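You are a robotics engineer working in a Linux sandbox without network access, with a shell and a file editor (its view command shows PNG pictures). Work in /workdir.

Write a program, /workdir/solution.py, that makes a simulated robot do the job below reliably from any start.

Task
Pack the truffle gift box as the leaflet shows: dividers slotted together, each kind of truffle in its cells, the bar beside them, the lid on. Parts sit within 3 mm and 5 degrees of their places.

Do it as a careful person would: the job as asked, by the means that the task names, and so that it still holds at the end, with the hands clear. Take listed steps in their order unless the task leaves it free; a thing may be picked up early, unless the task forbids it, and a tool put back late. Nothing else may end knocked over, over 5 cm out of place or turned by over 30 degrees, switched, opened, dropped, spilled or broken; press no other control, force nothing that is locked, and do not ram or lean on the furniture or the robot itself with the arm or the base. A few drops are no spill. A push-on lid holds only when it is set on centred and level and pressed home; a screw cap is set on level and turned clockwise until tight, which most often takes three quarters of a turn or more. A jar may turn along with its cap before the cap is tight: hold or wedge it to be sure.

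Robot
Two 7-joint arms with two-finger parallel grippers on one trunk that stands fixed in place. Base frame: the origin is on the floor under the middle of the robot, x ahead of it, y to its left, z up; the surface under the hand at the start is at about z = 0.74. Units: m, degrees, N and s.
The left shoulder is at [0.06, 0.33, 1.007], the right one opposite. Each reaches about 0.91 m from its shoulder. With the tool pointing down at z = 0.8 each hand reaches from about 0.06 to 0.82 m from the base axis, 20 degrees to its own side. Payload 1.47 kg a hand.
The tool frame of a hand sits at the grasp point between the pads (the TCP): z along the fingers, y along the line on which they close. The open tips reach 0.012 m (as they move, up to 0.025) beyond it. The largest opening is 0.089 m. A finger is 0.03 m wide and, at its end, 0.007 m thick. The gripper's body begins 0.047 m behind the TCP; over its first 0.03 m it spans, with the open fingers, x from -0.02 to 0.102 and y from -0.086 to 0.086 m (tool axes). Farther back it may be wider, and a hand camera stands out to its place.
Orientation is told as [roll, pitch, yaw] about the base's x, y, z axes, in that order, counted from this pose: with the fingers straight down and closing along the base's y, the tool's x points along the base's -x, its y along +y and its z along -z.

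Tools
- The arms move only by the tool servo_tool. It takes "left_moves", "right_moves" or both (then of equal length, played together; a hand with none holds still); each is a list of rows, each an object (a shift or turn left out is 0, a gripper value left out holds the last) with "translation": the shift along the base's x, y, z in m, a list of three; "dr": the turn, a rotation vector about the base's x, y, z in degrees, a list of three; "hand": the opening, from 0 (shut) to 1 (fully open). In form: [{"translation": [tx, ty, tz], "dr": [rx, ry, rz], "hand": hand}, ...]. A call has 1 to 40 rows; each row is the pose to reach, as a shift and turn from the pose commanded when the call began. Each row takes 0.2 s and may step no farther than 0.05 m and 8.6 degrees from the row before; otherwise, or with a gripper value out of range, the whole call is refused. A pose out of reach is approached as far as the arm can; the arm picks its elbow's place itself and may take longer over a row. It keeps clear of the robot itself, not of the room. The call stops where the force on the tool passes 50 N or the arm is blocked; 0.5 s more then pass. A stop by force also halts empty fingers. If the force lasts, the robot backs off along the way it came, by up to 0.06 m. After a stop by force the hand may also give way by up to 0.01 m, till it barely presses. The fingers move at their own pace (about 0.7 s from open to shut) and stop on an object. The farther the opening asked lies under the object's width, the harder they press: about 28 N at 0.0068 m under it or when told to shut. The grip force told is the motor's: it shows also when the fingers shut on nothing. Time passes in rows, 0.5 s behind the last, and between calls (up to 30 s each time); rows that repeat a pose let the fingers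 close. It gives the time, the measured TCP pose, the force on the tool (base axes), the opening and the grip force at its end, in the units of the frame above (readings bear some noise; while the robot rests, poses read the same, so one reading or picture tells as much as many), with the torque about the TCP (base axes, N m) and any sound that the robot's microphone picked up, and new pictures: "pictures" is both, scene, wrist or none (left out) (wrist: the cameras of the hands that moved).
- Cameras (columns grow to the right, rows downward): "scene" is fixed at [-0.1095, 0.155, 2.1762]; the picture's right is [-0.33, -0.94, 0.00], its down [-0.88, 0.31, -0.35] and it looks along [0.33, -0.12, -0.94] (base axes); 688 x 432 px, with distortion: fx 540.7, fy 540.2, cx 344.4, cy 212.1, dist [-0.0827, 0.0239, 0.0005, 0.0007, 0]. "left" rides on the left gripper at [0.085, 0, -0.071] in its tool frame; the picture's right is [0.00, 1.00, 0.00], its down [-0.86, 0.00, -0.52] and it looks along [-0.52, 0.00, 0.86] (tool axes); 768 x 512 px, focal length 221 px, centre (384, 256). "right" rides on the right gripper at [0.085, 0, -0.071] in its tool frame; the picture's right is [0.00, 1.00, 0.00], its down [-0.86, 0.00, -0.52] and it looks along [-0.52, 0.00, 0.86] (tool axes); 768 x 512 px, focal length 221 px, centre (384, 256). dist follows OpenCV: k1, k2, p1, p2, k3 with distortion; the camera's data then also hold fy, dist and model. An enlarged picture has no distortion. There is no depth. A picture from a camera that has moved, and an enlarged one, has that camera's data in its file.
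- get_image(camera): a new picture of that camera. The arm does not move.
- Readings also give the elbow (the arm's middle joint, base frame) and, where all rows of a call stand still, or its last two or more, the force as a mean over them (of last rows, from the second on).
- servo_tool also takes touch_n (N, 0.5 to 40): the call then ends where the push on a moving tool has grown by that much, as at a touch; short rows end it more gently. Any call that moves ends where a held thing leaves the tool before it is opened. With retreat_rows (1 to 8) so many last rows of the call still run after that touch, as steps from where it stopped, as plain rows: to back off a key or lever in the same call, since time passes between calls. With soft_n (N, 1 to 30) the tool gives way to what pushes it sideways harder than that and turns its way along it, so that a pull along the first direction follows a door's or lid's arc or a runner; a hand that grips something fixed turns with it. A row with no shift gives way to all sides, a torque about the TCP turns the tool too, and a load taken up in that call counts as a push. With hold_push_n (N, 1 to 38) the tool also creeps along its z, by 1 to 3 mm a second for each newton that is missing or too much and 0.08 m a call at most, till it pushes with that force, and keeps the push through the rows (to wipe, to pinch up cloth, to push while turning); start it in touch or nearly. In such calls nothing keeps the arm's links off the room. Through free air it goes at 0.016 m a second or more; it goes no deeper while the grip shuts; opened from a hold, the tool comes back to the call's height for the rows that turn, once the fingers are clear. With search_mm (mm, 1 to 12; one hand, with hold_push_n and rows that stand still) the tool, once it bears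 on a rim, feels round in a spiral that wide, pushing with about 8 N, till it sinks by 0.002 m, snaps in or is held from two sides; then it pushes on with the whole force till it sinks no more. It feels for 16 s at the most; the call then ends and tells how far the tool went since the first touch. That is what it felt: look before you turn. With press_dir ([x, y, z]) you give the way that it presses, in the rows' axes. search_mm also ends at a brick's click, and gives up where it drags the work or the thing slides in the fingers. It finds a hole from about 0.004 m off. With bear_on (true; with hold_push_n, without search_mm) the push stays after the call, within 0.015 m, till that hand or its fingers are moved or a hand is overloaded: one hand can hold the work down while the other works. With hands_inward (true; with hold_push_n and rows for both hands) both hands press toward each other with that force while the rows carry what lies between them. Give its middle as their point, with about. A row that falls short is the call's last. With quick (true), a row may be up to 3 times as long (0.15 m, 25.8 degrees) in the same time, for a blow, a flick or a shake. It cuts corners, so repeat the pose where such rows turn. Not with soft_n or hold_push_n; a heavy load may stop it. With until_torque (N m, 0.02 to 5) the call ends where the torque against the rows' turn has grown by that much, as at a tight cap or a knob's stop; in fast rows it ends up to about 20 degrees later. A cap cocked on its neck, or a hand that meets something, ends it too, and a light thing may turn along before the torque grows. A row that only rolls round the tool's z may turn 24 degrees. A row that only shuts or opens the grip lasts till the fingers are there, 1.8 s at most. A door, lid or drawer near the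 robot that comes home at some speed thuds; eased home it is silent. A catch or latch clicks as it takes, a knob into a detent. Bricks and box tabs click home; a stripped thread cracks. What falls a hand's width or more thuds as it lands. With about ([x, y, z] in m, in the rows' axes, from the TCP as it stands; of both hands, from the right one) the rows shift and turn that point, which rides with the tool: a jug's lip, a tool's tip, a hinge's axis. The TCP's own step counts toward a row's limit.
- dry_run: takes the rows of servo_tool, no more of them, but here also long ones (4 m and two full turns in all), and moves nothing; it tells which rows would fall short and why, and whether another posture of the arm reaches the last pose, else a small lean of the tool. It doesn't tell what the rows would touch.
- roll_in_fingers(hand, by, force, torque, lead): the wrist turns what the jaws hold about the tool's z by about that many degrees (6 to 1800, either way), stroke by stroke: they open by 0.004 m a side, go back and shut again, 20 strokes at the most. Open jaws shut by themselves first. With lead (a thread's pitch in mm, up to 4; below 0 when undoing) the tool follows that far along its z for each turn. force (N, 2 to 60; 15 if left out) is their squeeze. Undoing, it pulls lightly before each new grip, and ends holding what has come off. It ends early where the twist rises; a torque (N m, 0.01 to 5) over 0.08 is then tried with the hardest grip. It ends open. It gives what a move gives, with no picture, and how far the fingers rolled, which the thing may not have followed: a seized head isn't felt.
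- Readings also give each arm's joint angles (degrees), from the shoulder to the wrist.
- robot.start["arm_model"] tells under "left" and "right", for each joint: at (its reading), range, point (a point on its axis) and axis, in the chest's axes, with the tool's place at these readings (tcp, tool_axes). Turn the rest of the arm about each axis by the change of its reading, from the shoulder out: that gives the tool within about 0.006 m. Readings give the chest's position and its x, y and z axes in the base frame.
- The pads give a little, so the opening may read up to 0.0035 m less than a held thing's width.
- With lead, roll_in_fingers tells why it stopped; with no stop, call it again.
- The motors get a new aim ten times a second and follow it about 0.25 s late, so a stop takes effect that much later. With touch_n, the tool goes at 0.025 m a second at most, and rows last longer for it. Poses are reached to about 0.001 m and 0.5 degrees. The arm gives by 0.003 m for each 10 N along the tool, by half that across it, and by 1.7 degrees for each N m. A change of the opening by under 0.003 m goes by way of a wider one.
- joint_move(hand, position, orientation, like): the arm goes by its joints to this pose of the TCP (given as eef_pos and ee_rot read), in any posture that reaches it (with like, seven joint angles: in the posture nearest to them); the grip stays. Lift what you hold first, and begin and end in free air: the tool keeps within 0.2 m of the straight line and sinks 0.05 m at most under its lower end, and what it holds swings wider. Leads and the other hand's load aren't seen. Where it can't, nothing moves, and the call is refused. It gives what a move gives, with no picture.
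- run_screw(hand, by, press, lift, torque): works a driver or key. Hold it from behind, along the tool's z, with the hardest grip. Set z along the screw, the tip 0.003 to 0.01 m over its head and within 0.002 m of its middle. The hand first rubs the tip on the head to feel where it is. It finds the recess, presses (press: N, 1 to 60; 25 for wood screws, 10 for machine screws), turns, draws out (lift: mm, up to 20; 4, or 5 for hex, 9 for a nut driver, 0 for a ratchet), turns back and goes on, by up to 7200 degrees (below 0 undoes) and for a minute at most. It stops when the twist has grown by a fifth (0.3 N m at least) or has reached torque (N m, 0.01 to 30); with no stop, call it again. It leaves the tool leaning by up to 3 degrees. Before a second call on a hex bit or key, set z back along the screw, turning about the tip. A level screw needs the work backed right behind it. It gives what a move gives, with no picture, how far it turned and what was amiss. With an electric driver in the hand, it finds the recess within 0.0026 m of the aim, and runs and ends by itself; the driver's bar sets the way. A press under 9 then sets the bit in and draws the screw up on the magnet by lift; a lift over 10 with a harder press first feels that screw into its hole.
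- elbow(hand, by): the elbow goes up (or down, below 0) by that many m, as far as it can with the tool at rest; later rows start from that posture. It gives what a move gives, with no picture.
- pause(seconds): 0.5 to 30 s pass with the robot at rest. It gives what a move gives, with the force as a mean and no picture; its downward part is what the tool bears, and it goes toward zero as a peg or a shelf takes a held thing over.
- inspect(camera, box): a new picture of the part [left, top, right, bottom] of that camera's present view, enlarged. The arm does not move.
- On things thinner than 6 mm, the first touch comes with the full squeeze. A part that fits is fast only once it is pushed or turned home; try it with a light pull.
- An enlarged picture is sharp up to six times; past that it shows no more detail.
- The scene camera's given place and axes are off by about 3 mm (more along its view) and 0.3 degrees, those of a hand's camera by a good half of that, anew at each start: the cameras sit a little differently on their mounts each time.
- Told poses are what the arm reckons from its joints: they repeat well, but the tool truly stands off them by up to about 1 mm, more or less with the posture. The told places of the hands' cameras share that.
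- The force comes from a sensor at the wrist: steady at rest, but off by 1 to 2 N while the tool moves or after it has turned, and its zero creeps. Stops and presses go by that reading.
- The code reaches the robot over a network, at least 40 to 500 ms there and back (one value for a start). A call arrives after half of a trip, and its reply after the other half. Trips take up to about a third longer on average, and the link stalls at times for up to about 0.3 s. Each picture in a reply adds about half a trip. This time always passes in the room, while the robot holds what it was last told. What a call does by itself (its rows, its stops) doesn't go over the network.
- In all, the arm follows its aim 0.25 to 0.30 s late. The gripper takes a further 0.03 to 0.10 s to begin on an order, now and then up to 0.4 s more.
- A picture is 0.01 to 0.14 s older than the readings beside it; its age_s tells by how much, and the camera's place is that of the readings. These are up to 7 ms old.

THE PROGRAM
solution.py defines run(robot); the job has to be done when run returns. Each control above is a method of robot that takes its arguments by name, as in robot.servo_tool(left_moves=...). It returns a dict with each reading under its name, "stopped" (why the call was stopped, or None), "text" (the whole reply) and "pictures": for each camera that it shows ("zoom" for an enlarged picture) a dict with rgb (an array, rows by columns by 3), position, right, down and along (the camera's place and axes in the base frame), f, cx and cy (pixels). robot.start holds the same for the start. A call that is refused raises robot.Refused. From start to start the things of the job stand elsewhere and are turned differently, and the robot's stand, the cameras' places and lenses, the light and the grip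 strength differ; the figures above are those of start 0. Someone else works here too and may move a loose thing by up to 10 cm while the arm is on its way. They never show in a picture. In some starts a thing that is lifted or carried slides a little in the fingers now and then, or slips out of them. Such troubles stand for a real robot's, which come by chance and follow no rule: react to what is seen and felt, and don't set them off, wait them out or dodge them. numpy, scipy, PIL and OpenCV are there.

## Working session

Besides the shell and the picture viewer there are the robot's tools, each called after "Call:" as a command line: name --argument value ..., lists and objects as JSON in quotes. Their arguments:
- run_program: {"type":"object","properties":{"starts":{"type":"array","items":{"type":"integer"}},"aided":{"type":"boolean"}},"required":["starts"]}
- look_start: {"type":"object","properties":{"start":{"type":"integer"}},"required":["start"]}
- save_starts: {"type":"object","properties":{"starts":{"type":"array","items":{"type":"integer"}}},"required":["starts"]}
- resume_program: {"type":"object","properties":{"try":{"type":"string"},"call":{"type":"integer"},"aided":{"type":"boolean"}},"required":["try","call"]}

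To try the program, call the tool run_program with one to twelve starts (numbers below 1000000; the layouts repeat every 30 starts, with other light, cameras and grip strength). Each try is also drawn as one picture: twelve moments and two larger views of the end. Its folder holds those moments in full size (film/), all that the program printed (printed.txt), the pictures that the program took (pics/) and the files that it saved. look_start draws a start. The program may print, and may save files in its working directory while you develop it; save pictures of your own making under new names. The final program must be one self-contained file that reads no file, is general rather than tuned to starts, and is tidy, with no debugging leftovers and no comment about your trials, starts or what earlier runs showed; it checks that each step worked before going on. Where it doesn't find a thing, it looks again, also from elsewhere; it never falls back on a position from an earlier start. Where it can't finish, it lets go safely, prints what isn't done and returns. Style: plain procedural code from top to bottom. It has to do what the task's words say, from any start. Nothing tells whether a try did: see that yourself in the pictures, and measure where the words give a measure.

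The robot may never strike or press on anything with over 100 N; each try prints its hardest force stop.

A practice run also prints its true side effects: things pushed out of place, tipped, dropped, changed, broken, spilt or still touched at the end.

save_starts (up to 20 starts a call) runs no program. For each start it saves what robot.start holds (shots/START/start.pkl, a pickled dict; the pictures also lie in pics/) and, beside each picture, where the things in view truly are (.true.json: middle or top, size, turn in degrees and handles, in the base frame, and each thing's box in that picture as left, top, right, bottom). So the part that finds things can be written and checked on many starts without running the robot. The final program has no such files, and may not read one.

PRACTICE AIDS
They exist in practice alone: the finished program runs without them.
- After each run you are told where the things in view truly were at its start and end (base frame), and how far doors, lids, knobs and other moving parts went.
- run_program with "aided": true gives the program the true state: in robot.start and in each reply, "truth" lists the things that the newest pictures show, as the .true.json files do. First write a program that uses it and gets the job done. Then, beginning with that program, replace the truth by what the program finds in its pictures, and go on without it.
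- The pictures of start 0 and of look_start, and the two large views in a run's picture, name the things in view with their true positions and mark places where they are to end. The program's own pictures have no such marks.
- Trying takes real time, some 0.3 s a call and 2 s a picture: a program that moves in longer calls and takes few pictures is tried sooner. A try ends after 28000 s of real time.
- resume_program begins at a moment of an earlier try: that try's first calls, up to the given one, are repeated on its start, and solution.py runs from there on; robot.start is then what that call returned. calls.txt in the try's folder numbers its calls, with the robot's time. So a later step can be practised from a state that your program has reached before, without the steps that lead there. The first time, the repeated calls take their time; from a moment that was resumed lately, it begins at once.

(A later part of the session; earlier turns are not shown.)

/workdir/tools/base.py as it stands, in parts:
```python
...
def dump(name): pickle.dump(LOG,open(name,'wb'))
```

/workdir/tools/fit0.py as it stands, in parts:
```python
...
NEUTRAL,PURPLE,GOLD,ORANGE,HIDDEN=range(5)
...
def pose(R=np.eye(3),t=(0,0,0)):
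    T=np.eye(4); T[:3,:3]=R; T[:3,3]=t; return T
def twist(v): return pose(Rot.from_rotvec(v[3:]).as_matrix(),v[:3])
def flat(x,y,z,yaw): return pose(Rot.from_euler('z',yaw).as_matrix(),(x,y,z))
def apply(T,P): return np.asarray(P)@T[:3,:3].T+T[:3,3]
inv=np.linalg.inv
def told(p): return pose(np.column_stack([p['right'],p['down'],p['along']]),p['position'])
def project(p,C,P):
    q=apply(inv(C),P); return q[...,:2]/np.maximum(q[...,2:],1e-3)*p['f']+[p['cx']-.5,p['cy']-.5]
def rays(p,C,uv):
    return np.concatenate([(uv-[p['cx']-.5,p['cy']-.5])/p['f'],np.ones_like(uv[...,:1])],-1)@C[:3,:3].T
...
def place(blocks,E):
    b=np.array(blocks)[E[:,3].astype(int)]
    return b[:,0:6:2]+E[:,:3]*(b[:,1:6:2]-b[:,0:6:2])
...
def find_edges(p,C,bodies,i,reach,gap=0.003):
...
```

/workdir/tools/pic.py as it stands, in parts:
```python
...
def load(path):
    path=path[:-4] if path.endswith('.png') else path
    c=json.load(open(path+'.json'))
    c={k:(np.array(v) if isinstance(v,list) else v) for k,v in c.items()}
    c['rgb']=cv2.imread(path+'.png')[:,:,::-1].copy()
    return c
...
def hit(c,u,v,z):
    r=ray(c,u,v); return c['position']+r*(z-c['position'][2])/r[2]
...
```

```bash
cd /workdir; cat > tools/ba_box.py <<'E'
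import sys,pickle; sys.path.insert(0,'tools')
from fit0 import *
np.set_printoptions(suppress=True,linewidth=150)
L=[p for p in pickle.load(open('runs/006_start0/log.pkl','rb')) if p['tag']=='box']
names='tb Lb Wb tw top tt ch sx0 sx1 sy zb Li Wi zs'.split()
s0=np.array([.005,.1227,.0807,.003,.027,.001,.002,.093,.112,.06,.0003,.114,.072,.0002])
def boxm(s):
    tb,Lb,Wb,tw,top,tt,ch,sx0,sx1,sy,zb,Li,Wi,zs=s
    B=[(-Lb,Lb,-Wb,Wb,zb,tb,PURPLE),(sx0,sx1,-sy,sy,tb-1e-5,tb+zs,ORANGE)]
    for t,z0,z1 in ((tw,tb,top-ch),(tt,top-ch,top)):
        B+=[(-Li,Li,Wi,Wi+t,z0,z1,GOLD),(-Li,Li,-Wi-t,-Wi,z0,z1,GOLD),(Li,Li+t,-Wi,Wi,z0,z1,GOLD),(-Li-t,-Li,-Wi,Wi,z0,z1,GOLD)]
    for i in range(4):
        x=-.066+.048*i
        B+=[(x-.006,x+.006,Wi-.006,Wi,tb,top-.002,HIDDEN),(x-.006,x+.006,-Wi,-Wi+.006,tb,top-.002,HIDDEN)]
    return B
T0=flat(.428,.042,.74,np.radians(-92))
N=len(L); hi=[int(p['hand']=='left') for p in L]
def unpack(v):
    X=v[:6*N].reshape(-1,6); H=v[6*N:6*N+12].reshape(2,6); b=v[6*N+12:6*N+16]
    return X,H,T0@twist([b[0],b[1],b[2],0,0,b[3]]),v[6*N+16:]
v=np.r_[np.zeros(6*N+16),s0]
cam=lambda i,X,H: told(L[i])@twist(H[hi[i]])@twist(X[i])
sig=np.array([.0004]*3+[np.radians(.05)]*3)
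for reach in (10,5,3,2,2):
    X,H,T,s=unpack(v); obs=[]
    for i,p in enumerate(L):
        E,uv,n,good,m=find_edges(p,cam(i,X,H),[(T,boxm(s))],0,reach); obs.append((E[good],uv[good],n[good],m[good]))
    def res(v):
        X,H,T,s=unpack(v); B=boxm(s)
        r=[((project(L[i],cam(i,X,H),apply(T,place(B,E)))-uv)*n).sum(1) for i,(E,uv,n,m) in enumerate(obs)]
        w=np.full(len(s),1e3); w[names.index('top')]=1e6
        return np.concatenate(r+[(X/sig).ravel(),(s-s0)*w])
    def loss(z):
        k=len(z)-6*N-len(s0); c=.09
        t=1+z/c; rho=np.array([c*np.log(t),1/t,-1/c/t**2]); rho[:,k:]=np.array([z[k:],np.ones(len(z)-k),np.zeros(len(z)-k)]); return rho
    o=least_squares(res,v,loss=loss if reach<5 else 'soft_l1',x_scale=1e-3,max_nfev=12); v=o.x
    X,H,T,s=unpack(v)
    print(reach,np.median(abs(o.fun)).round(3),dict(zip(names,np.round(s*1000,2).tolist())))
print(np.round(H*[1000,1000,1000,57.3,57.3,57.3],2),np.round(v[6*N+12:6*N+16]*[1000,1000,1000,57.3],2))
for i in range(N): print(hi[i],np.round(X[i]*[1000,1000,1000,57.3,57.3,57.3],2))
from collections import defaultdict
D=defaultdict(list)
for i,(E,uv,n,m) in enumerate(obs):
    r=((project(L[i],cam(i,X,H),apply(T,place(boxm(s),E)))-uv)*n).sum(1)
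    for e,rr,mm in zip(E,r,m):
        f=list(e[:3]); f[int(e[4])]=-1
        D[(int(e[3]),tuple(int(a) for a in f),min(mm),max(mm))].append(rr*(1 if mm[1]>mm[2] else -1))
for k in sorted(D):
    if len(D[k])>100: print(k[0],k[1],int(k[2]),int(k[3]),len(D[k]),np.round(np.percentile(D[k],[15,50,85]),2))
E
time python3 tools/ba_box.py
```

```text
10 0.266 {'tb': 5.81, 'Lb': 122.08, 'Wb': 80.6, 'tw': 3.32, 'top': 27.0, 'tt': 0.61, 'ch': 3.81, 'sx0': 92.38, 'sx1': 111.38, 'sy': 60.02, 'zb': 0.33, 'Li': 113.53, 'Wi': 71.73, 'zs': 0.05}
5 0.243 {'tb': 5.92, 'Lb': 121.81, 'Wb': 80.39, 'tw': 3.38, 'top': 27.0, 'tt': 0.75, 'ch': 4.41, 'sx0': 92.18, 'sx1': 111.08, 'sy': 59.83, 'zb': 0.37, 'Li': 113.25, 'Wi': 71.56, 'zs': -0.01}
3 0.158 {'tb': 5.29, 'Lb': 122.75, 'Wb': 80.8, 'tw': 3.2, 'top': 27.0, 'tt': 0.19, 'ch': 1.83, 'sx0': 93.0, 'sx1': 112.0, 'sy': 60.0, 'zb': 0.21, 'Li': 113.98, 'Wi': 71.93, 'zs': 0.2}
2 0.114 {'tb': 5.53, 'Lb': 122.58, 'Wb': 80.76, 'tw': 3.24, 'top': 27.0, 'tt': 0.38, 'ch': 1.51, 'sx0': 92.68, 'sx1': 111.79, 'sy': 60.12, 'zb': 0.41, 'Li': 113.84, 'Wi': 71.86, 'zs': -0.02}
2 0.157 {'tb': 5.73, 'Lb': 122.65, 'Wb': 80.76, 'tw': 3.3, 'top': 27.0, 'tt': 0.6, 'ch': 1.73, 'sx0': 93.0, 'sx1': 112.0, 'sy': 60.0, 'zb': 0.43, 'Li': 113.91, 'Wi': 71.86, 'zs': 0.2}
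[[-2.17  2.19 -0.42  0.03  0.18  0.59]
 [-0.08 -1.74 -2.31 -0.04  0.12  0.24]] [ 0.89 -0.02 -0.35 -0.38]
0 [ 0.43  0.02 -0.1   0.01  0.04  0.01]
0 [ 0.18 -0.25 -0.1   0.03  0.04 -0.02]
0 [-0.14  0.13  0.04 -0.01  0.01 -0.04]
0 [ 0.29 -0.2  -0.39  0.06  0.02  0.  ]
0 [-0.37  0.08  0.2  -0.01 -0.03 -0.03]
0 [-0.34 -0.18  0.06 -0.   -0.08  0.05]
0 [ 0.14  0.63 -0.35 -0.02  0.04  0.02]
0 [ 0.26  0.53  0.31 -0.07 -0.03  0.06]
0 [-0.22 -0.5   0.1   0.03  0.01 -0.05]
0 [-0.23 -0.26  0.22  0.   -0.04  0.01]
1 [ 0.19 -0.12  0.18  0.02  0.03 -0.01]
1 [ 0.09 -0.05  0.08  0.01  0.02 -0.01]
1 [ 0.09 -0.14  0.11  0.02  0.01 -0.  ]
1 [-0.08  0.23 -0.26  0.    0.02 -0.02]
1 [-0.11  0.14  0.13 -0.02 -0.02  0.  ]
1 [-0.08 -0.06 -0.   -0.01 -0.02  0.02]
1 [ 0.48 -0.2   0.4  -0.    0.    0.03]
1 [-0.14 -0.17 -0.26  0.01 -0.04  0.02]
1 [-0.26  0.29 -0.29 -0.03 -0.   -0.02]
1 [-0.18  0.08 -0.08 -0.   -0.01 -0.  ]
0 (-1, 0, 0) 0 1 486 [-0.59 -0.07  0.11]
0 (-1, 0, 1) 0 1 887 [-0.23  0.06  0.2 ]
0 (1, -1, 1) 0 1 136 [-1.04  0.02  0.84]
2 (-1, 0, 0) 1 2 1063 [-0.17  0.02  0.19]
2 (-1, 1, 1) 0 2 644 [-0.47  0.2   0.85]
3 (-1, 0, 0) 1 2 482 [-0.07  0.08  0.37]
3 (-1, 0, 1) 1 2 729 [-0.22 -0.08  0.03]
3 (-1, 1, 0) 1 2 449 [-0.14  0.05  0.19]
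3 (-1, 1, 1) 1 2 136 [-0.19 -0.08  0.01]
4 (0, -1, 0) 1 2 749 [-0.12  0.26  1.  ]
4 (1, -1, 1) 0 2 585 [-0.16  0.1   0.41]
5 (0, -1, 1) 0 2 489 [-0.68 -0.28  0.65]
5 (1, -1, 0) 1 2 822 [-0.28 -0.07  0.24]
7 (-1, 1, 0) 1 2 136 [-0.19 -0.08  0.01]
7 (-1, 1, 1) 1 2 421 [-0.09  0.01  0.15]
real	0m20.943s
user	0m29.796s
sys	0m0.400s
```

```bash
cd /workdir; df -h . | tail -1; cat >> tools/fit0.py <<'E'
def adjust(res,x,x0,sigma,scale,px=1.0,steps=4):
    for _ in range(steps):
        r=res(x); J=np.column_stack([(res(x+1e-6*e)-r)/1e-6 for e in np.eye(len(x))])
        w=1/(1+(r/scale)**2)/px**2
        N=J.T@(w[:,None]*J)+np.diag(1/sigma**2)
        x=x-np.linalg.solve(N,J.T@(w*r)+(x-x0)/sigma**2)
    return x,r,np.linalg.inv(N)
E
cat > tools/ba_box.py <<'E'
import sys,pickle; sys.path.insert(0,'tools')
from fit0 import *
from pic import load
np.set_printoptions(suppress=True,linewidth=150)
L=[p for p in pickle.load(open('runs/006_start0/log.pkl','rb')) if p['tag']=='box']
for n in ('018','021','022','023'):
    p=load(f'runs/005_start0/pics/{n}_zoom'); p['hand']='right'; L.append(p)
bi=[0]*len(L)
M=pickle.load(open('runs/007_start0/log.pkl','rb')); L+=[M[i] for i in (0,1,3,5)]; bi+=[1]*4
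names='tb Lb Wb tw top tt ch sx0 sx1 sy zb Li Wi zs'.split()
s0=np.array([.005,.1227,.0807,.003,.027,.0012,.002,.093,.112,.06,.0003,.114,.072,.0002])
def boxm(s):
    tb,Lb,Wb,tw,top,tt,ch,sx0,sx1,sy,zb,Li,Wi,zs=s
    B=[(-Lb,Lb,-Wb,Wb,zb,tb,PURPLE),(sx0,sx1,-sy,sy,tb-.001,tb+zs,ORANGE)]
    for t,z0,z1 in ((tw,tb,top-ch),(tt,top-ch,top)):
        B+=[(-Li,Li,Wi,Wi+t,z0,z1,GOLD),(-Li,Li,-Wi-t,-Wi,z0,z1,GOLD),(Li,Li+t,-Wi,Wi,z0,z1,GOLD),(-Li-t,-Li,-Wi,Wi,z0,z1,GOLD)]
    for i in range(4):
        x=-.066+.048*i
        B+=[(x-.006,x+.006,Wi-.006,Wi,tb,top-.002,HIDDEN),(x-.006,x+.006,-Wi,-Wi+.006,tb,top-.002,HIDDEN)]
    return B
T0=[flat(.428,.042,.74,np.radians(-92)),flat(.399,.031,.74,np.radians(-92))]
N=len(L); hi=[int(p['hand']=='left') for p in L]
def unpack(v):
    X=v[:6*N].reshape(-1,6); H=v[6*N:6*N+12].reshape(2,6); b=v[6*N+12:6*N+20].reshape(2,4)
    return X,H,[t@twist([c[0],c[1],c[2],0,0,c[3]]) for t,c in zip(T0,b)],v[6*N+20:]
v0=np.r_[np.zeros(6*N+20),s0]; v=v0.copy(); v[6*N:6*N+12]=[-.002,.002,0,0,.003,.008,0,-.0017,-.0023,0,.002,.004]
cam=lambda i,X,H: told(L[i])@twist(H[hi[i]])@twist(X[i])
ss=np.full(len(s0),.001); ss[names.index('top')]=1e-6
sigma=np.r_[np.tile([.0004]*3+[np.radians(.05)]*3,N),np.tile([.003]*3+[.01]*3,2),np.tile([.002,.002,.001,.02],2),ss]
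for reach,sc in ((8,2),(6,1),(4,.5),(3,.3),(2,.3)):
    X,H,T,s=unpack(v); obs=[]
    for i,p in enumerate(L):
        E,uv,n,good,m=find_edges(p,cam(i,X,H),[(T[bi[i]],boxm(s))],0,reach*(1 if p['f']<600 else 3),.003 if p['f']<600 else .0015); obs.append((E[good],uv[good],n[good],m[good]))
    def res(v):
        X,H,T,s=unpack(v); B=boxm(s)
        return np.concatenate([((project(L[i],cam(i,X,H),apply(T[bi[i]],place(B,E)))-uv)*n).sum(1) for i,(E,uv,n,m) in enumerate(obs)])
    v,r,_=adjust(res,v,v0,sigma,sc,steps=5)
    X,H,T,s=unpack(v)
    print(reach,np.median(abs(r)).round(3),dict(zip(names,np.round(s*1000,2).tolist())))
print(np.round(H*[1000,1000,1000,57.3,57.3,57.3],2),np.round(v[6*N+12:6*N+20].reshape(2,4)*[1000,1000,1000,57.3],2))
print(np.round(X.std(0)*[1000,1000,1000,57.3,57.3,57.3],2))
pickle.dump((L,[cam(i,X,H) for i in range(N)],[T[b] for b in bi],H),open('view/ba.pkl','wb'))
from collections import defaultdict
D=defaultdict(list)
for i,(E,uv,n,m) in enumerate(obs):
    r=((project(L[i],cam(i,X,H),apply(T[bi[i]],place(boxm(s),E)))-uv)*n).sum(1)
    for e,rr,mm in zip(E,r,m):
        f=list(e[:3]); f[int(e[4])]=-1
        D[(int(e[3]),tuple(int(a) for a in f),min(mm),max(mm))].append(rr*(1 if mm[1]>mm[2] else -1))
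for k in sorted(D):
    if len(D[k])>100: print(k[0],k[1],int(k[2]),int(k[3]),len(D[k]),np.round(np.percentile(D[k],[15,50,85]),2))
E
time python3 tools/ba_box.py
cat >> tools/fit0.py <<'E'
def rect(p,C,T,xr,yr,res,grid,gain=1.3):
    xs=np.arange(xr[0],xr[1],res); ys=np.arange(yr[1],yr[0],-res); X,Y=np.meshgrid(xs,ys)
    uv=project(p,C,apply(T,np.dstack([X,Y,0*X]))).astype(np.float32)
    im=np.clip(cv2.remap(p['rgb'],uv[...,0],uv[...,1],cv2.INTER_CUBIC)[:,:,::-1]*gain,0,255).astype(np.uint8)
    for x in np.arange(np.ceil(xr[0]/grid)*grid,xr[1],grid):
        u=int(round((x-xr[0])/res)); im[::5,u:u+1]=(255,255,0); cv2.putText(im,'%g'%round(x*1000,1),(u+1,10),0,0.35,(0,255,255),1)
    for y in np.arange(np.ceil(yr[0]/grid)*grid,yr[1],grid):
        v=int(round((yr[1]-y)/res)); im[v:v+1,::5]=(255,255,0); cv2.putText(im,'%g'%round(y*1000,1),(1,v-1),0,0.35,(0,255,255),1)
    return im
def upright(x,y,z): return pose(np.array([[1,0,0],[0,0,-1],[0,1,0]]),(x,y,z))
def stack(ims,out):
    w=max(i.shape[1] for i in ims); cv2.imwrite(out,np.vstack([np.pad(i,((0,4),(0,w-i.shape[1]),(0,0))) for i in ims]))
E
python3 - <<'E'
import sys,pickle; sys.path.insert(0,'tools')
from fit0 import *
L,C,T,H=pickle.load(open('view/ba.pkl','rb'))
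a=rect(L[24],C[24],T[24]@upright(0,-.072,0),(.100,.125),(0,.030),.00006,.002)
b=rect(L[25],C[25],T[25]@upright(0,.067,0),(.066,.090),(0,.030),.00006,.002)
c=rect(L[22],C[22],T[22]@upright(0,.067,0),(-.078,-.054),(0,.030),.00006,.002)
d=rect(L[21],C[21],T[21]@pose(t=(0,0,.0055)),(.020,.044),(.05,.08),.00006,.002)
stack([np.hstack([a,b,c,d[:a.shape[0]]])],'view/a.png')
E
```

```text
/dev/vda        252G  1.7G   80G   3% /
8 0.286 {'tb': 5.22, 'Lb': 121.95, 'Wb': 80.45, 'tw': 3.1, 'top': 27.0, 'tt': 1.02, 'ch': 2.4, 'sx0': 92.27, 'sx1': 111.23, 'sy': 59.85, 'zb': 0.58, 'Li': 113.19, 'Wi': 71.55, 'zs': 0.17}
6 0.219 {'tb': 5.09, 'Lb': 122.29, 'Wb': 80.62, 'tw': 3.1, 'top': 27.0, 'tt': 0.94, 'ch': 1.99, 'sx0': 92.46, 'sx1': 111.53, 'sy': 59.95, 'zb': 0.51, 'Li': 113.48, 'Wi': 71.69, 'zs': 0.15}
4 0.171 {'tb': 4.97, 'Lb': 122.65, 'Wb': 80.86, 'tw': 3.1, 'top': 27.0, 'tt': 0.04, 'ch': 1.69, 'sx0': 92.74, 'sx1': 111.87, 'sy': 60.1, 'zb': 0.5, 'Li': 113.8, 'Wi': 71.89, 'zs': 0.14}
3 0.155 {'tb': 4.99, 'Lb': 122.72, 'Wb': 80.88, 'tw': 3.11, 'top': 27.0, 'tt': -0.03, 'ch': 1.63, 'sx0': 92.8, 'sx1': 111.94, 'sy': 60.13, 'zb': 0.56, 'Li': 113.85, 'Wi': 71.91, 'zs': 0.12}
2 0.147 {'tb': 4.97, 'Lb': 122.78, 'Wb': 80.9, 'tw': 3.11, 'top': 27.0, 'tt': -0.01, 'ch': 1.58, 'sx0': 92.84, 'sx1': 112.0, 'sy': 60.14, 'zb': 0.54, 'Li': 113.91, 'Wi': 71.92, 'zs': 0.11}
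[[-1.29  2.82 -0.06  0.17  0.1   0.37]
 [-0.02 -1.25 -2.02  0.07  0.17  0.09]] [[ 0.86 -0.02 -0.08 -0.25]
 [-0.22  0.51  0.82  0.23]]
[0.21 0.25 0.18 0.03 0.03 0.03]
0 (-1, 0, 0) 0 1 508 [-0.34 -0.05  0.11]
0 (-1, 0, 1) 0 1 1027 [-0.4   0.15  0.32]
0 (1, -1, 1) 0 1 339 [-0.23  0.01  0.3 ]
1 (-1, 0, 1) 1 3 136 [-0.24 -0.03  0.25]
1 (-1, 1, 1) 1 3 162 [-0.11  0.05  0.15]
1 (0, -1, 0) 1 3 267 [-0.18  0.1   0.19]
1 (0, -1, 1) 1 3 993 [-0.14 -0.04  0.08]
1 (1, -1, 1) 1 3 488 [-0.09  0.04  0.19]
2 (-1, 0, 0) 1 2 1313 [-0.14  0.04  0.22]
2 (-1, 1, 1) 0 2 908 [-0.28  0.31  1.27]
3 (-1, 0, 0) 1 2 588 [-0.08  0.03  0.15]
3 (-1, 0, 1) 1 2 729 [-0.37 -0.2  -0.07]
3 (-1, 1, 0) 1 2 500 [-0.13  0.03  0.18]
4 (0, -1, 0) 1 2 524 [-0.03  0.3   0.72]
4 (1, -1, 1) 0 2 756 [-0.27  0.03  0.32]
4 (1, -1, 1) 1 2 180 [-0.22  0.12  0.28]
5 (0, -1, 1) 0 2 561 [-0.35 -0.06  1.14]
5 (1, -1, 0) 1 2 901 [-0.24 -0.05  0.22]
7 (-1, 0, 0) 1 2 136 [-0.29 -0.16 -0.05]
7 (-1, 0, 1) 1 2 489 [-0.15 -0.01  0.1 ]
7 (-1, 1, 1) 1 2 489 [-0.17 -0.03  0.08]
real	0m17.773s
user	0m20.122s
sys	0m0.332s
```

View /workdir/view/a.png

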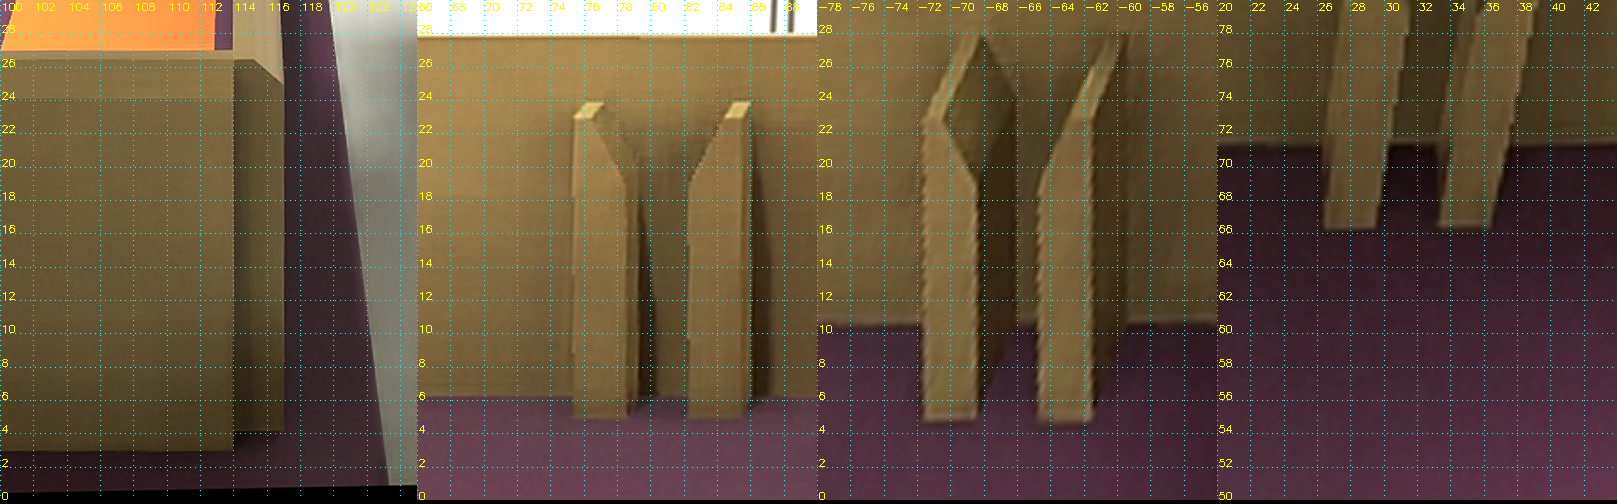

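```bash
cd /workdir; python3 - <<'E'
import sys,pickle; sys.path.insert(0,'tools')
from fit0 import *
from pic import load
_,_,_,H=pickle.load(open('view/ba.pkl','rb'))
cam=lambda p,h=None: told(p)@twist(H[int((h or p['hand'])=='left')])
M=pickle.load(open('runs/007_start0/log.pkl','rb')); A=pickle.load(open('runs/006_start0/log.pkl','rb'))
p=M[8]; a=rect(p,cam(p),flat(.6545,.339,.745,np.radians(-71.5))@upright(0,-.0015,0),(-.105,.105),(-.004,.024),.00012,.005)
p=load('runs/005_start0/pics/032_zoom'); b=rect(p,cam(p,'left'),flat(.5295,.298,.745,np.radians(-71.5))@upright(0,-.0015,0),(-.105,.105),(-.004,.024),.00012,.005)
p=[p for p in A if p['tag']=='lid'][0]
c=rect(p,cam(p),flat(.36,.32,.78,np.radians(-80)),(-.14,.14),(-.10,.10),.00028,.01,1.1)
p=[p for p in A if p['tag']=='rack'][0]
d=rect(p,cam(p),flat(.607,.324,.745,np.radians(-71.5)),(-.105,.105),(-.10,.10),.00028,.01,1.1)
stack([a,b,np.hstack([c,d])],'view/a.png')
E
```

```text
(no output)
```

View /workdir/view/a.png

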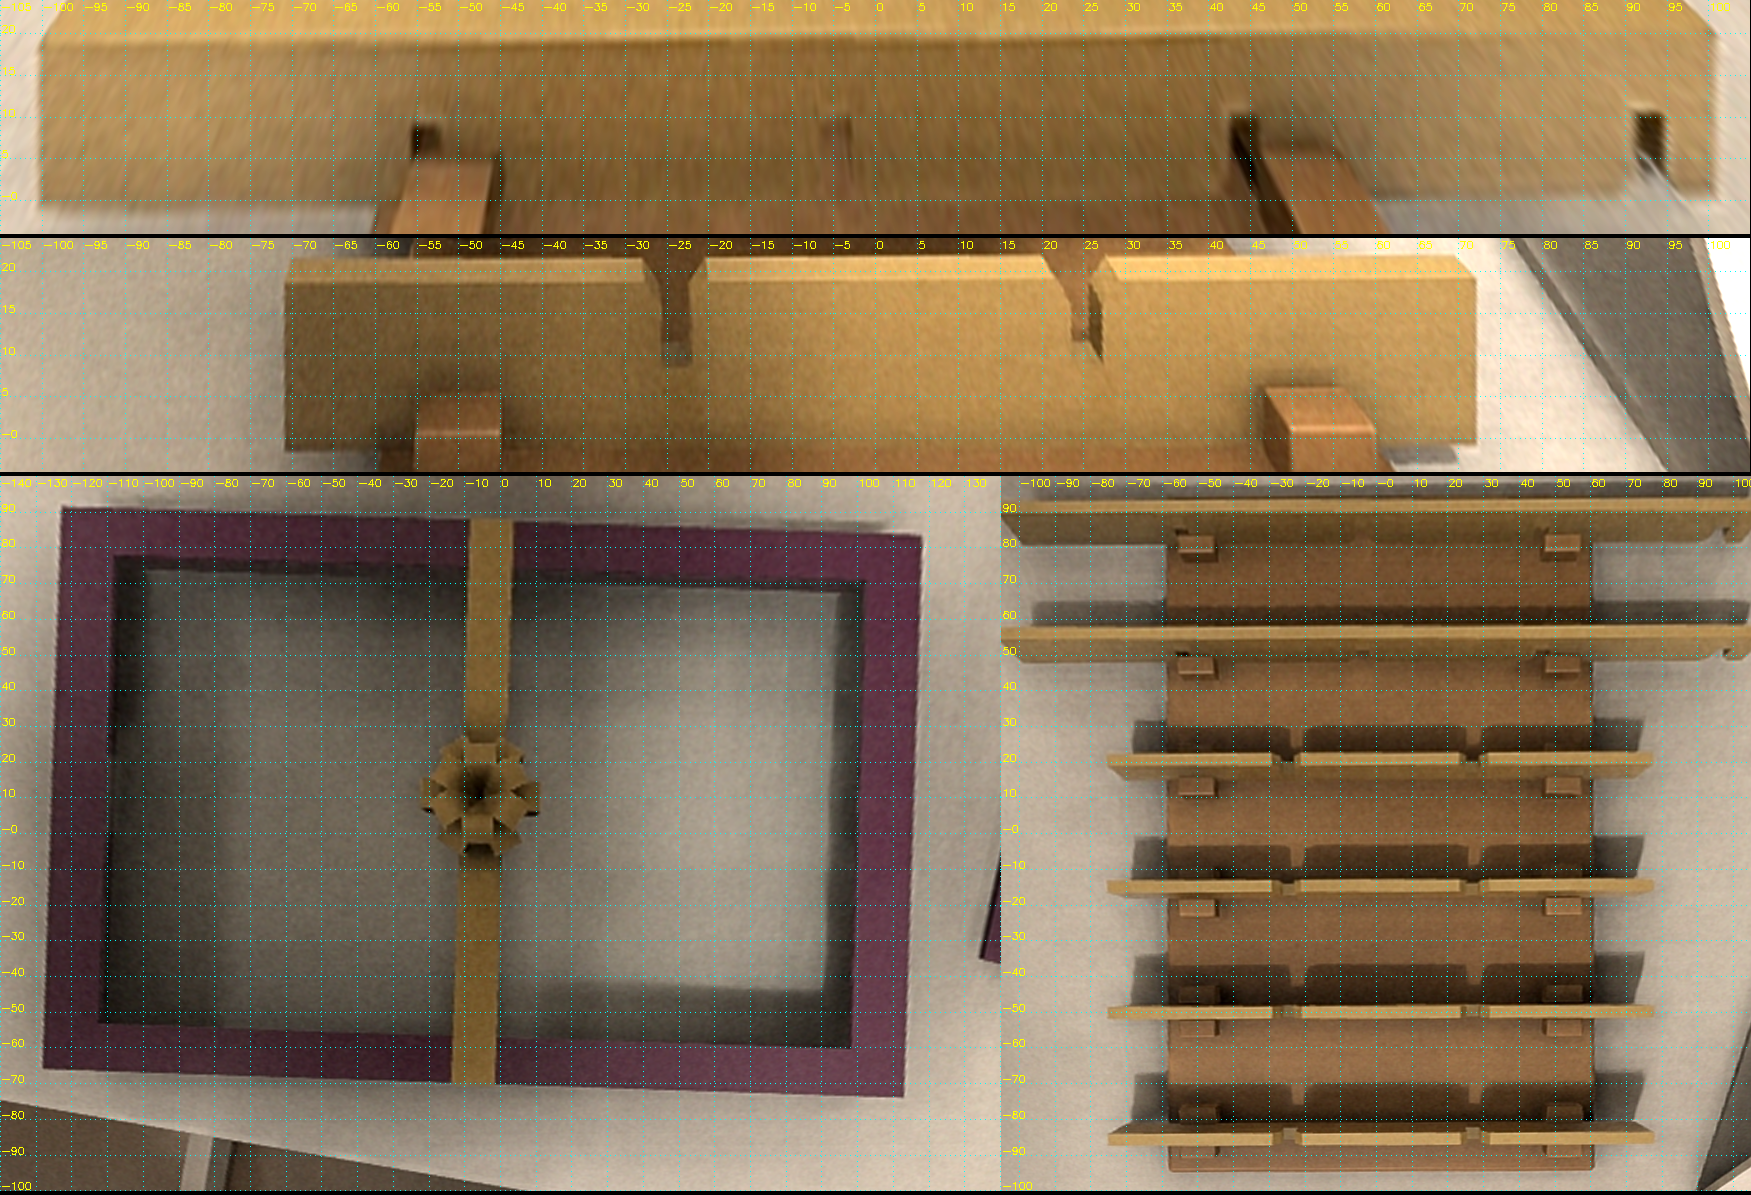

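```bash
cd /workdir; cat > tools/ba_gen.py <<'E'
import sys,pickle; sys.path.insert(0,'tools')
from fit0 import *
from pic import load
np.set_printoptions(suppress=True,linewidth=150)
_,_,_,H=pickle.load(open('view/ba.pkl','rb'))
cam0=lambda p: told(p)@twist(H[int(p['hand']=='left')])
M=pickle.load(open('runs/007_start0/log.pkl','rb')); A=pickle.load(open('runs/006_start0/log.pkl','rb'))
def ld(path,h):
    p=load(path); p['hand']=h; return p
def ba(L,model,s0,T0,ssig=.003,gap=.003,r0=12):
    N=len(L); v0=np.r_[np.zeros(6*N+3),s0]; v=v0.copy()
    un=lambda v:(v[:6*N].reshape(-1,6),T0@twist([v[6*N],v[6*N+1],0,0,0,v[6*N+2]]),v[6*N+3:])
    sigma=np.r_[np.tile([.0003]*3+[np.radians(.04)]*3,N),.01,.01,.1,np.full(len(s0),ssig)]
    for reach,sc in ((r0,3),(8,2),(6,1),(4,.5),(3,.3),(2,.3)):
        X,T,s=un(v); obs=[]
        for i,p in enumerate(L):
            E,uv,n,good,m=find_edges(p,cam0(p)@twist(X[i]),[(T,model(s))],0,reach*(1 if p['f']<600 else 2),gap); obs.append((E[good],uv[good],n[good]))
        def res(v):
            X,T,s=un(v); B=model(s)
            return np.concatenate([((project(L[i],cam0(L[i])@twist(X[i]),apply(T,place(B,E)))-uv)*n).sum(1) for i,(E,uv,n) in enumerate(obs)])
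        v,r,_=adjust(res,v,v0,sigma,sc,steps=4)
    X,T,s=un(v); print([len(o[0]) for o in obs],np.median(abs(r)).round(3),np.round(s*1000,2),T[:2,3].round(4),np.degrees(np.arctan2(T[1,0],T[0,0])).round(2))
    return T
def lid(s):
    l,w,h,fl,fw,t,rb=s; k=.003
    return [(-l,l,w-k,w,0,h-t,PURPLE),(-l,l,-w,k-w,0,h-t,PURPLE),(l-k,l,-w,w,0,h-t,PURPLE),(-l,k-l,-w,w,0,h-t,PURPLE),
            (-l,l,fw,w,h-t,h,PURPLE),(-l,l,-w,-fw,h-t,h,PURPLE),(fl,l,-w,w,h-t,h,PURPLE),(-l,-fl,-w,w,h-t,h,PURPLE),
            (-rb,rb,-w-.0003,w+.0003,h-.0002,h+.0003,GOLD),(-.018,.018,-.018,.018,h,h+.018,HIDDEN)]
if __name__=='__main__':
    TL=ba([p for p in A if p['tag']=='lid']+[M[5],M[6]],lid,np.array([.1208,.0788,.04,.106,.065,.002,.006]),flat(.3703,.3285,.74,np.radians(-82)))
    from pic import hit
    p=ld('runs/005_start0/pics/003_zoom','right'); 
    a=hit(p,767-935*.8,511-418*.8,.77); b=hit(p,767-828*.8,511-378*.8,.77); print(a,b)
    d=(b-a)/np.linalg.norm(b-a); c=a+d*.055
    bar=lambda s:[(-s[0],s[0],-s[1],s[1],0,s[2],ORANGE)]
    ba([p,ld('runs/005_start0/pics/029_zoom','right'),ld('runs/005_start0/pics/028_right','right'),ld('runs/004_start0/pics/006_right','right'),ld('runs/005_start0/pics/027_zoom','right'),M[2]],bar,np.array([.055,.008,.03]),flat(c[0],c[1],.74,np.arctan2(d[1],d[0])),.005,r0=20)
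    a=rect(M[6],cam0(M[6]),TL@upright(0,0,0),(-.025,.025),(.03,.07),.00008,.005)
    p=ld('runs/005_start0/pics/027_zoom','right'); b=rect(p,cam0(p),flat(.407,-.174,.746,np.radians(-90))@upright(0,0,0),(-.025,.025),(-.003,.037),.00008,.005)
    p=M[2]; c=rect(p,cam0(p),flat(.407,-.174,.746,np.radians(-120))@upright(0,0,0),(-.025,.025),(-.003,.037),.00008,.005)
    stack([np.hstack([a[:500],b[:500],c[:500]])],'view/a.png')
    # leaflet corners by two views
    def tri(obs):
        N=np.zeros((3,3)); r=np.zeros(3)
        for p,uv in obs:
            C=cam0(p); d=rays(p,C,np.array(uv,float)); d/=np.linalg.norm(d); Q=np.eye(3)-np.outer(d,d); N+=Q; r+=Q@C[:3,3]
        return np.linalg.solve(N,r).round(4)
    p=ld('runs/005_start0/pics/003_zoom','right'); z=lambda x,y:(767-x*.8,511-y*.8)
    print('bl',hit(p,*z(265,505),.742),'br',hit(p,*z(808,504),.742))
    q=ld('shots/0/pics/000_right','right')
    print('tr',tri([(p,z(863,100)),(ld('runs/005_start0/pics/002_right','right'),(0,0))][:1]+[(q,(380,440))]), C if 0 else '')
    C=cam0(p); d=rays(p,C,np.array(z(863,100))); y=hit(p,*z(808,504),.742)[1]; print('tr',C[:3,3]+d*(y-C[1,3])/d[1])
E
python3 tools/ba_gen.py
```

```text
[860, 999, 915, 586, 67, 110] 0.126 [121.22  79.25  38.46 105.92  65.92   0.28   6.13] [0.3682 0.3268] -81.9
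[ 0.60146474 -0.33397249  0.77      ] [ 0.64141906 -0.26207526  0.77      ]
[73, 78, 99, 94, 34, 15] 0.109 [59.53  9.32 26.55] [ 0.6261 -0.2893] 61.22
bl [0.53706941 0.20533386 0.742     ] br [ 0.54073865 -0.2176978   0.742     ]
tr [ 0.6914 -0.2143  1.0004] 
tr [ 0.69626151 -0.2176978   1.00192381]
```

View /workdir/view/a.png

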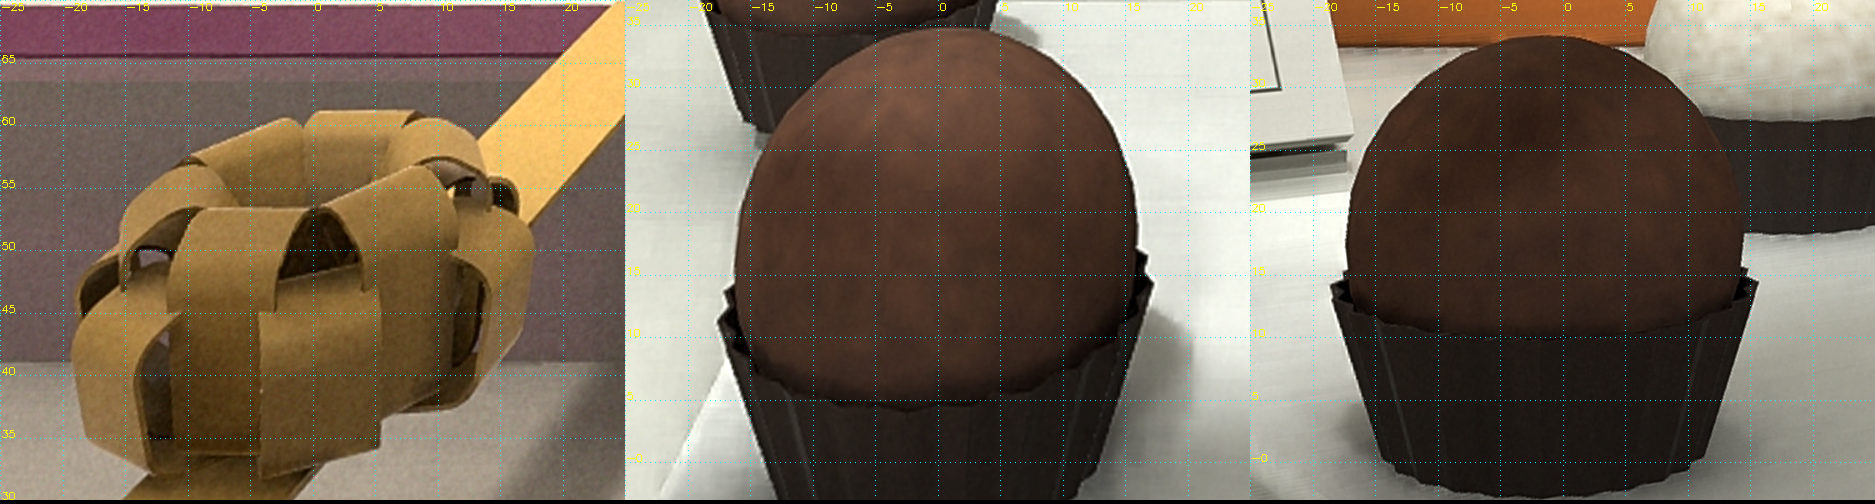

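```bash
cd /workdir; cat > tools/tints.py <<'E'
import sys,pickle,json; sys.path.insert(0,'tools')
from fit0 import *
from collections import defaultdict
np.set_printoptions(suppress=True,linewidth=150,precision=2)
def feat(rgb):
    l=np.log(rgb+8.); return np.stack([l[...,0]-l[...,1],l[...,2]-l[...,1],l.mean(-1)],-1)
D=defaultdict(list)
for s in range(30):
    d=pickle.load(open(f'shots/{s}/start.pkl','rb'))
    for h in('left','right'):
        p=d['pictures'][h]; C=told(p); im=cv2.GaussianBlur(p['rgb'].astype(np.float32),(0,0),.8); F=feat(im)
        x=F[:290].reshape(-1,3); x=x[x[:,2]>np.percentile(x[:,2],60)]; w=np.median(x,0)
        for _ in range(5): w=x[np.linalg.norm(x[:,:2]-w[:2],axis=1)<.08].mean(0)
        D['white'].append(w)
        def get(name,P):
            uv=project(p,C,np.atleast_2d(P)).round().astype(int); ok=(uv>=0).all(1)&(uv<[768,285]).all(1)
            if ok.any(): D[name].append(np.median(F[uv[ok,1],uv[ok,0]],0)-w)
        for t in json.load(open(f'shots/{s}/pics/000_{h}.true.json'))['things']:
            c=np.array(t['centre'])
            if 'truffle' in t['name']:
                get(t['name'],c+[0,0,.004]); v=C[:3,3]-c
                if np.hypot(*v[:2])>.7*v[2]: u=np.r_[v[:2]/np.hypot(*v[:2]),0]; get('cup',c+u*.015-[0,0,.009])
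            if t['name']=='gift box' and abs(t['yaw']+90)<25:
                T=flat(c[0],c[1],.74,np.radians(t['yaw']))
                get('floor',apply(T,[[x,y,.005] for x in(-.05,0,.05) for y in(-.03,0,.03)]))
                if h=='left': get('strip',apply(T,[[.102,y,.005] for y in(-.03,0,.03)]))
                get('wall',apply(T,[[.114 if h=='left' else -.114,y,.016] for y in(-.03,0,.03)]))
                get('farwall',apply(T,[[x,.072,.016] for x in(-.09,-.04,.007,.056)]))
            if 'long' in t['name'] and h=='left': get('div',c+[0,0,.005])
for k,v in D.items(): print(k,len(v),*np.percentile(v,[3,50,97],axis=0))
E
python3 tools/tints.py
```

```text
white 60 [-0.02 -0.3   4.92] [ 0.03 -0.08  5.16] [ 0.2  -0.02  5.32]
floor 50 [ 0.25  0.26 -0.91] [ 0.42  0.31 -0.79] [ 0.45  0.62 -0.49]
strip 25 [ 0.31 -0.79 -0.74] [ 0.56 -0.75 -0.61] [ 0.58 -0.37 -0.13]
wall 49 [ 0.12 -0.55 -1.56] [ 0.3  -0.42 -1.12] [ 0.37 -0.23 -0.62]
farwall 46 [ 0.15 -0.43 -1.  ] [ 0.18 -0.38 -0.75] [ 0.22 -0.21 -0.53]
cocoa truffle 162 [ 0.29 -0.18 -1.05] [ 0.32 -0.15 -0.88] [ 0.35 -0.11 -0.63]
cup 240 [-0.06 -0.4  -1.85] [ 0.07 -0.06 -1.44] [ 0.23  0.03 -0.42]
coconut truffle 153 [ 0.   -0.05 -0.08] [ 0.03 -0.03  0.1 ] [ 0.04 -0.    0.32]
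pistachio truffle 141 [-0.17 -0.65 -0.86] [-0.15 -0.59 -0.48] [-0.11 -0.45 -0.23]
div 6 [ 0.15 -0.48 -0.98] [ 0.18 -0.43 -0.87] [ 0.2  -0.35 -0.77]
```

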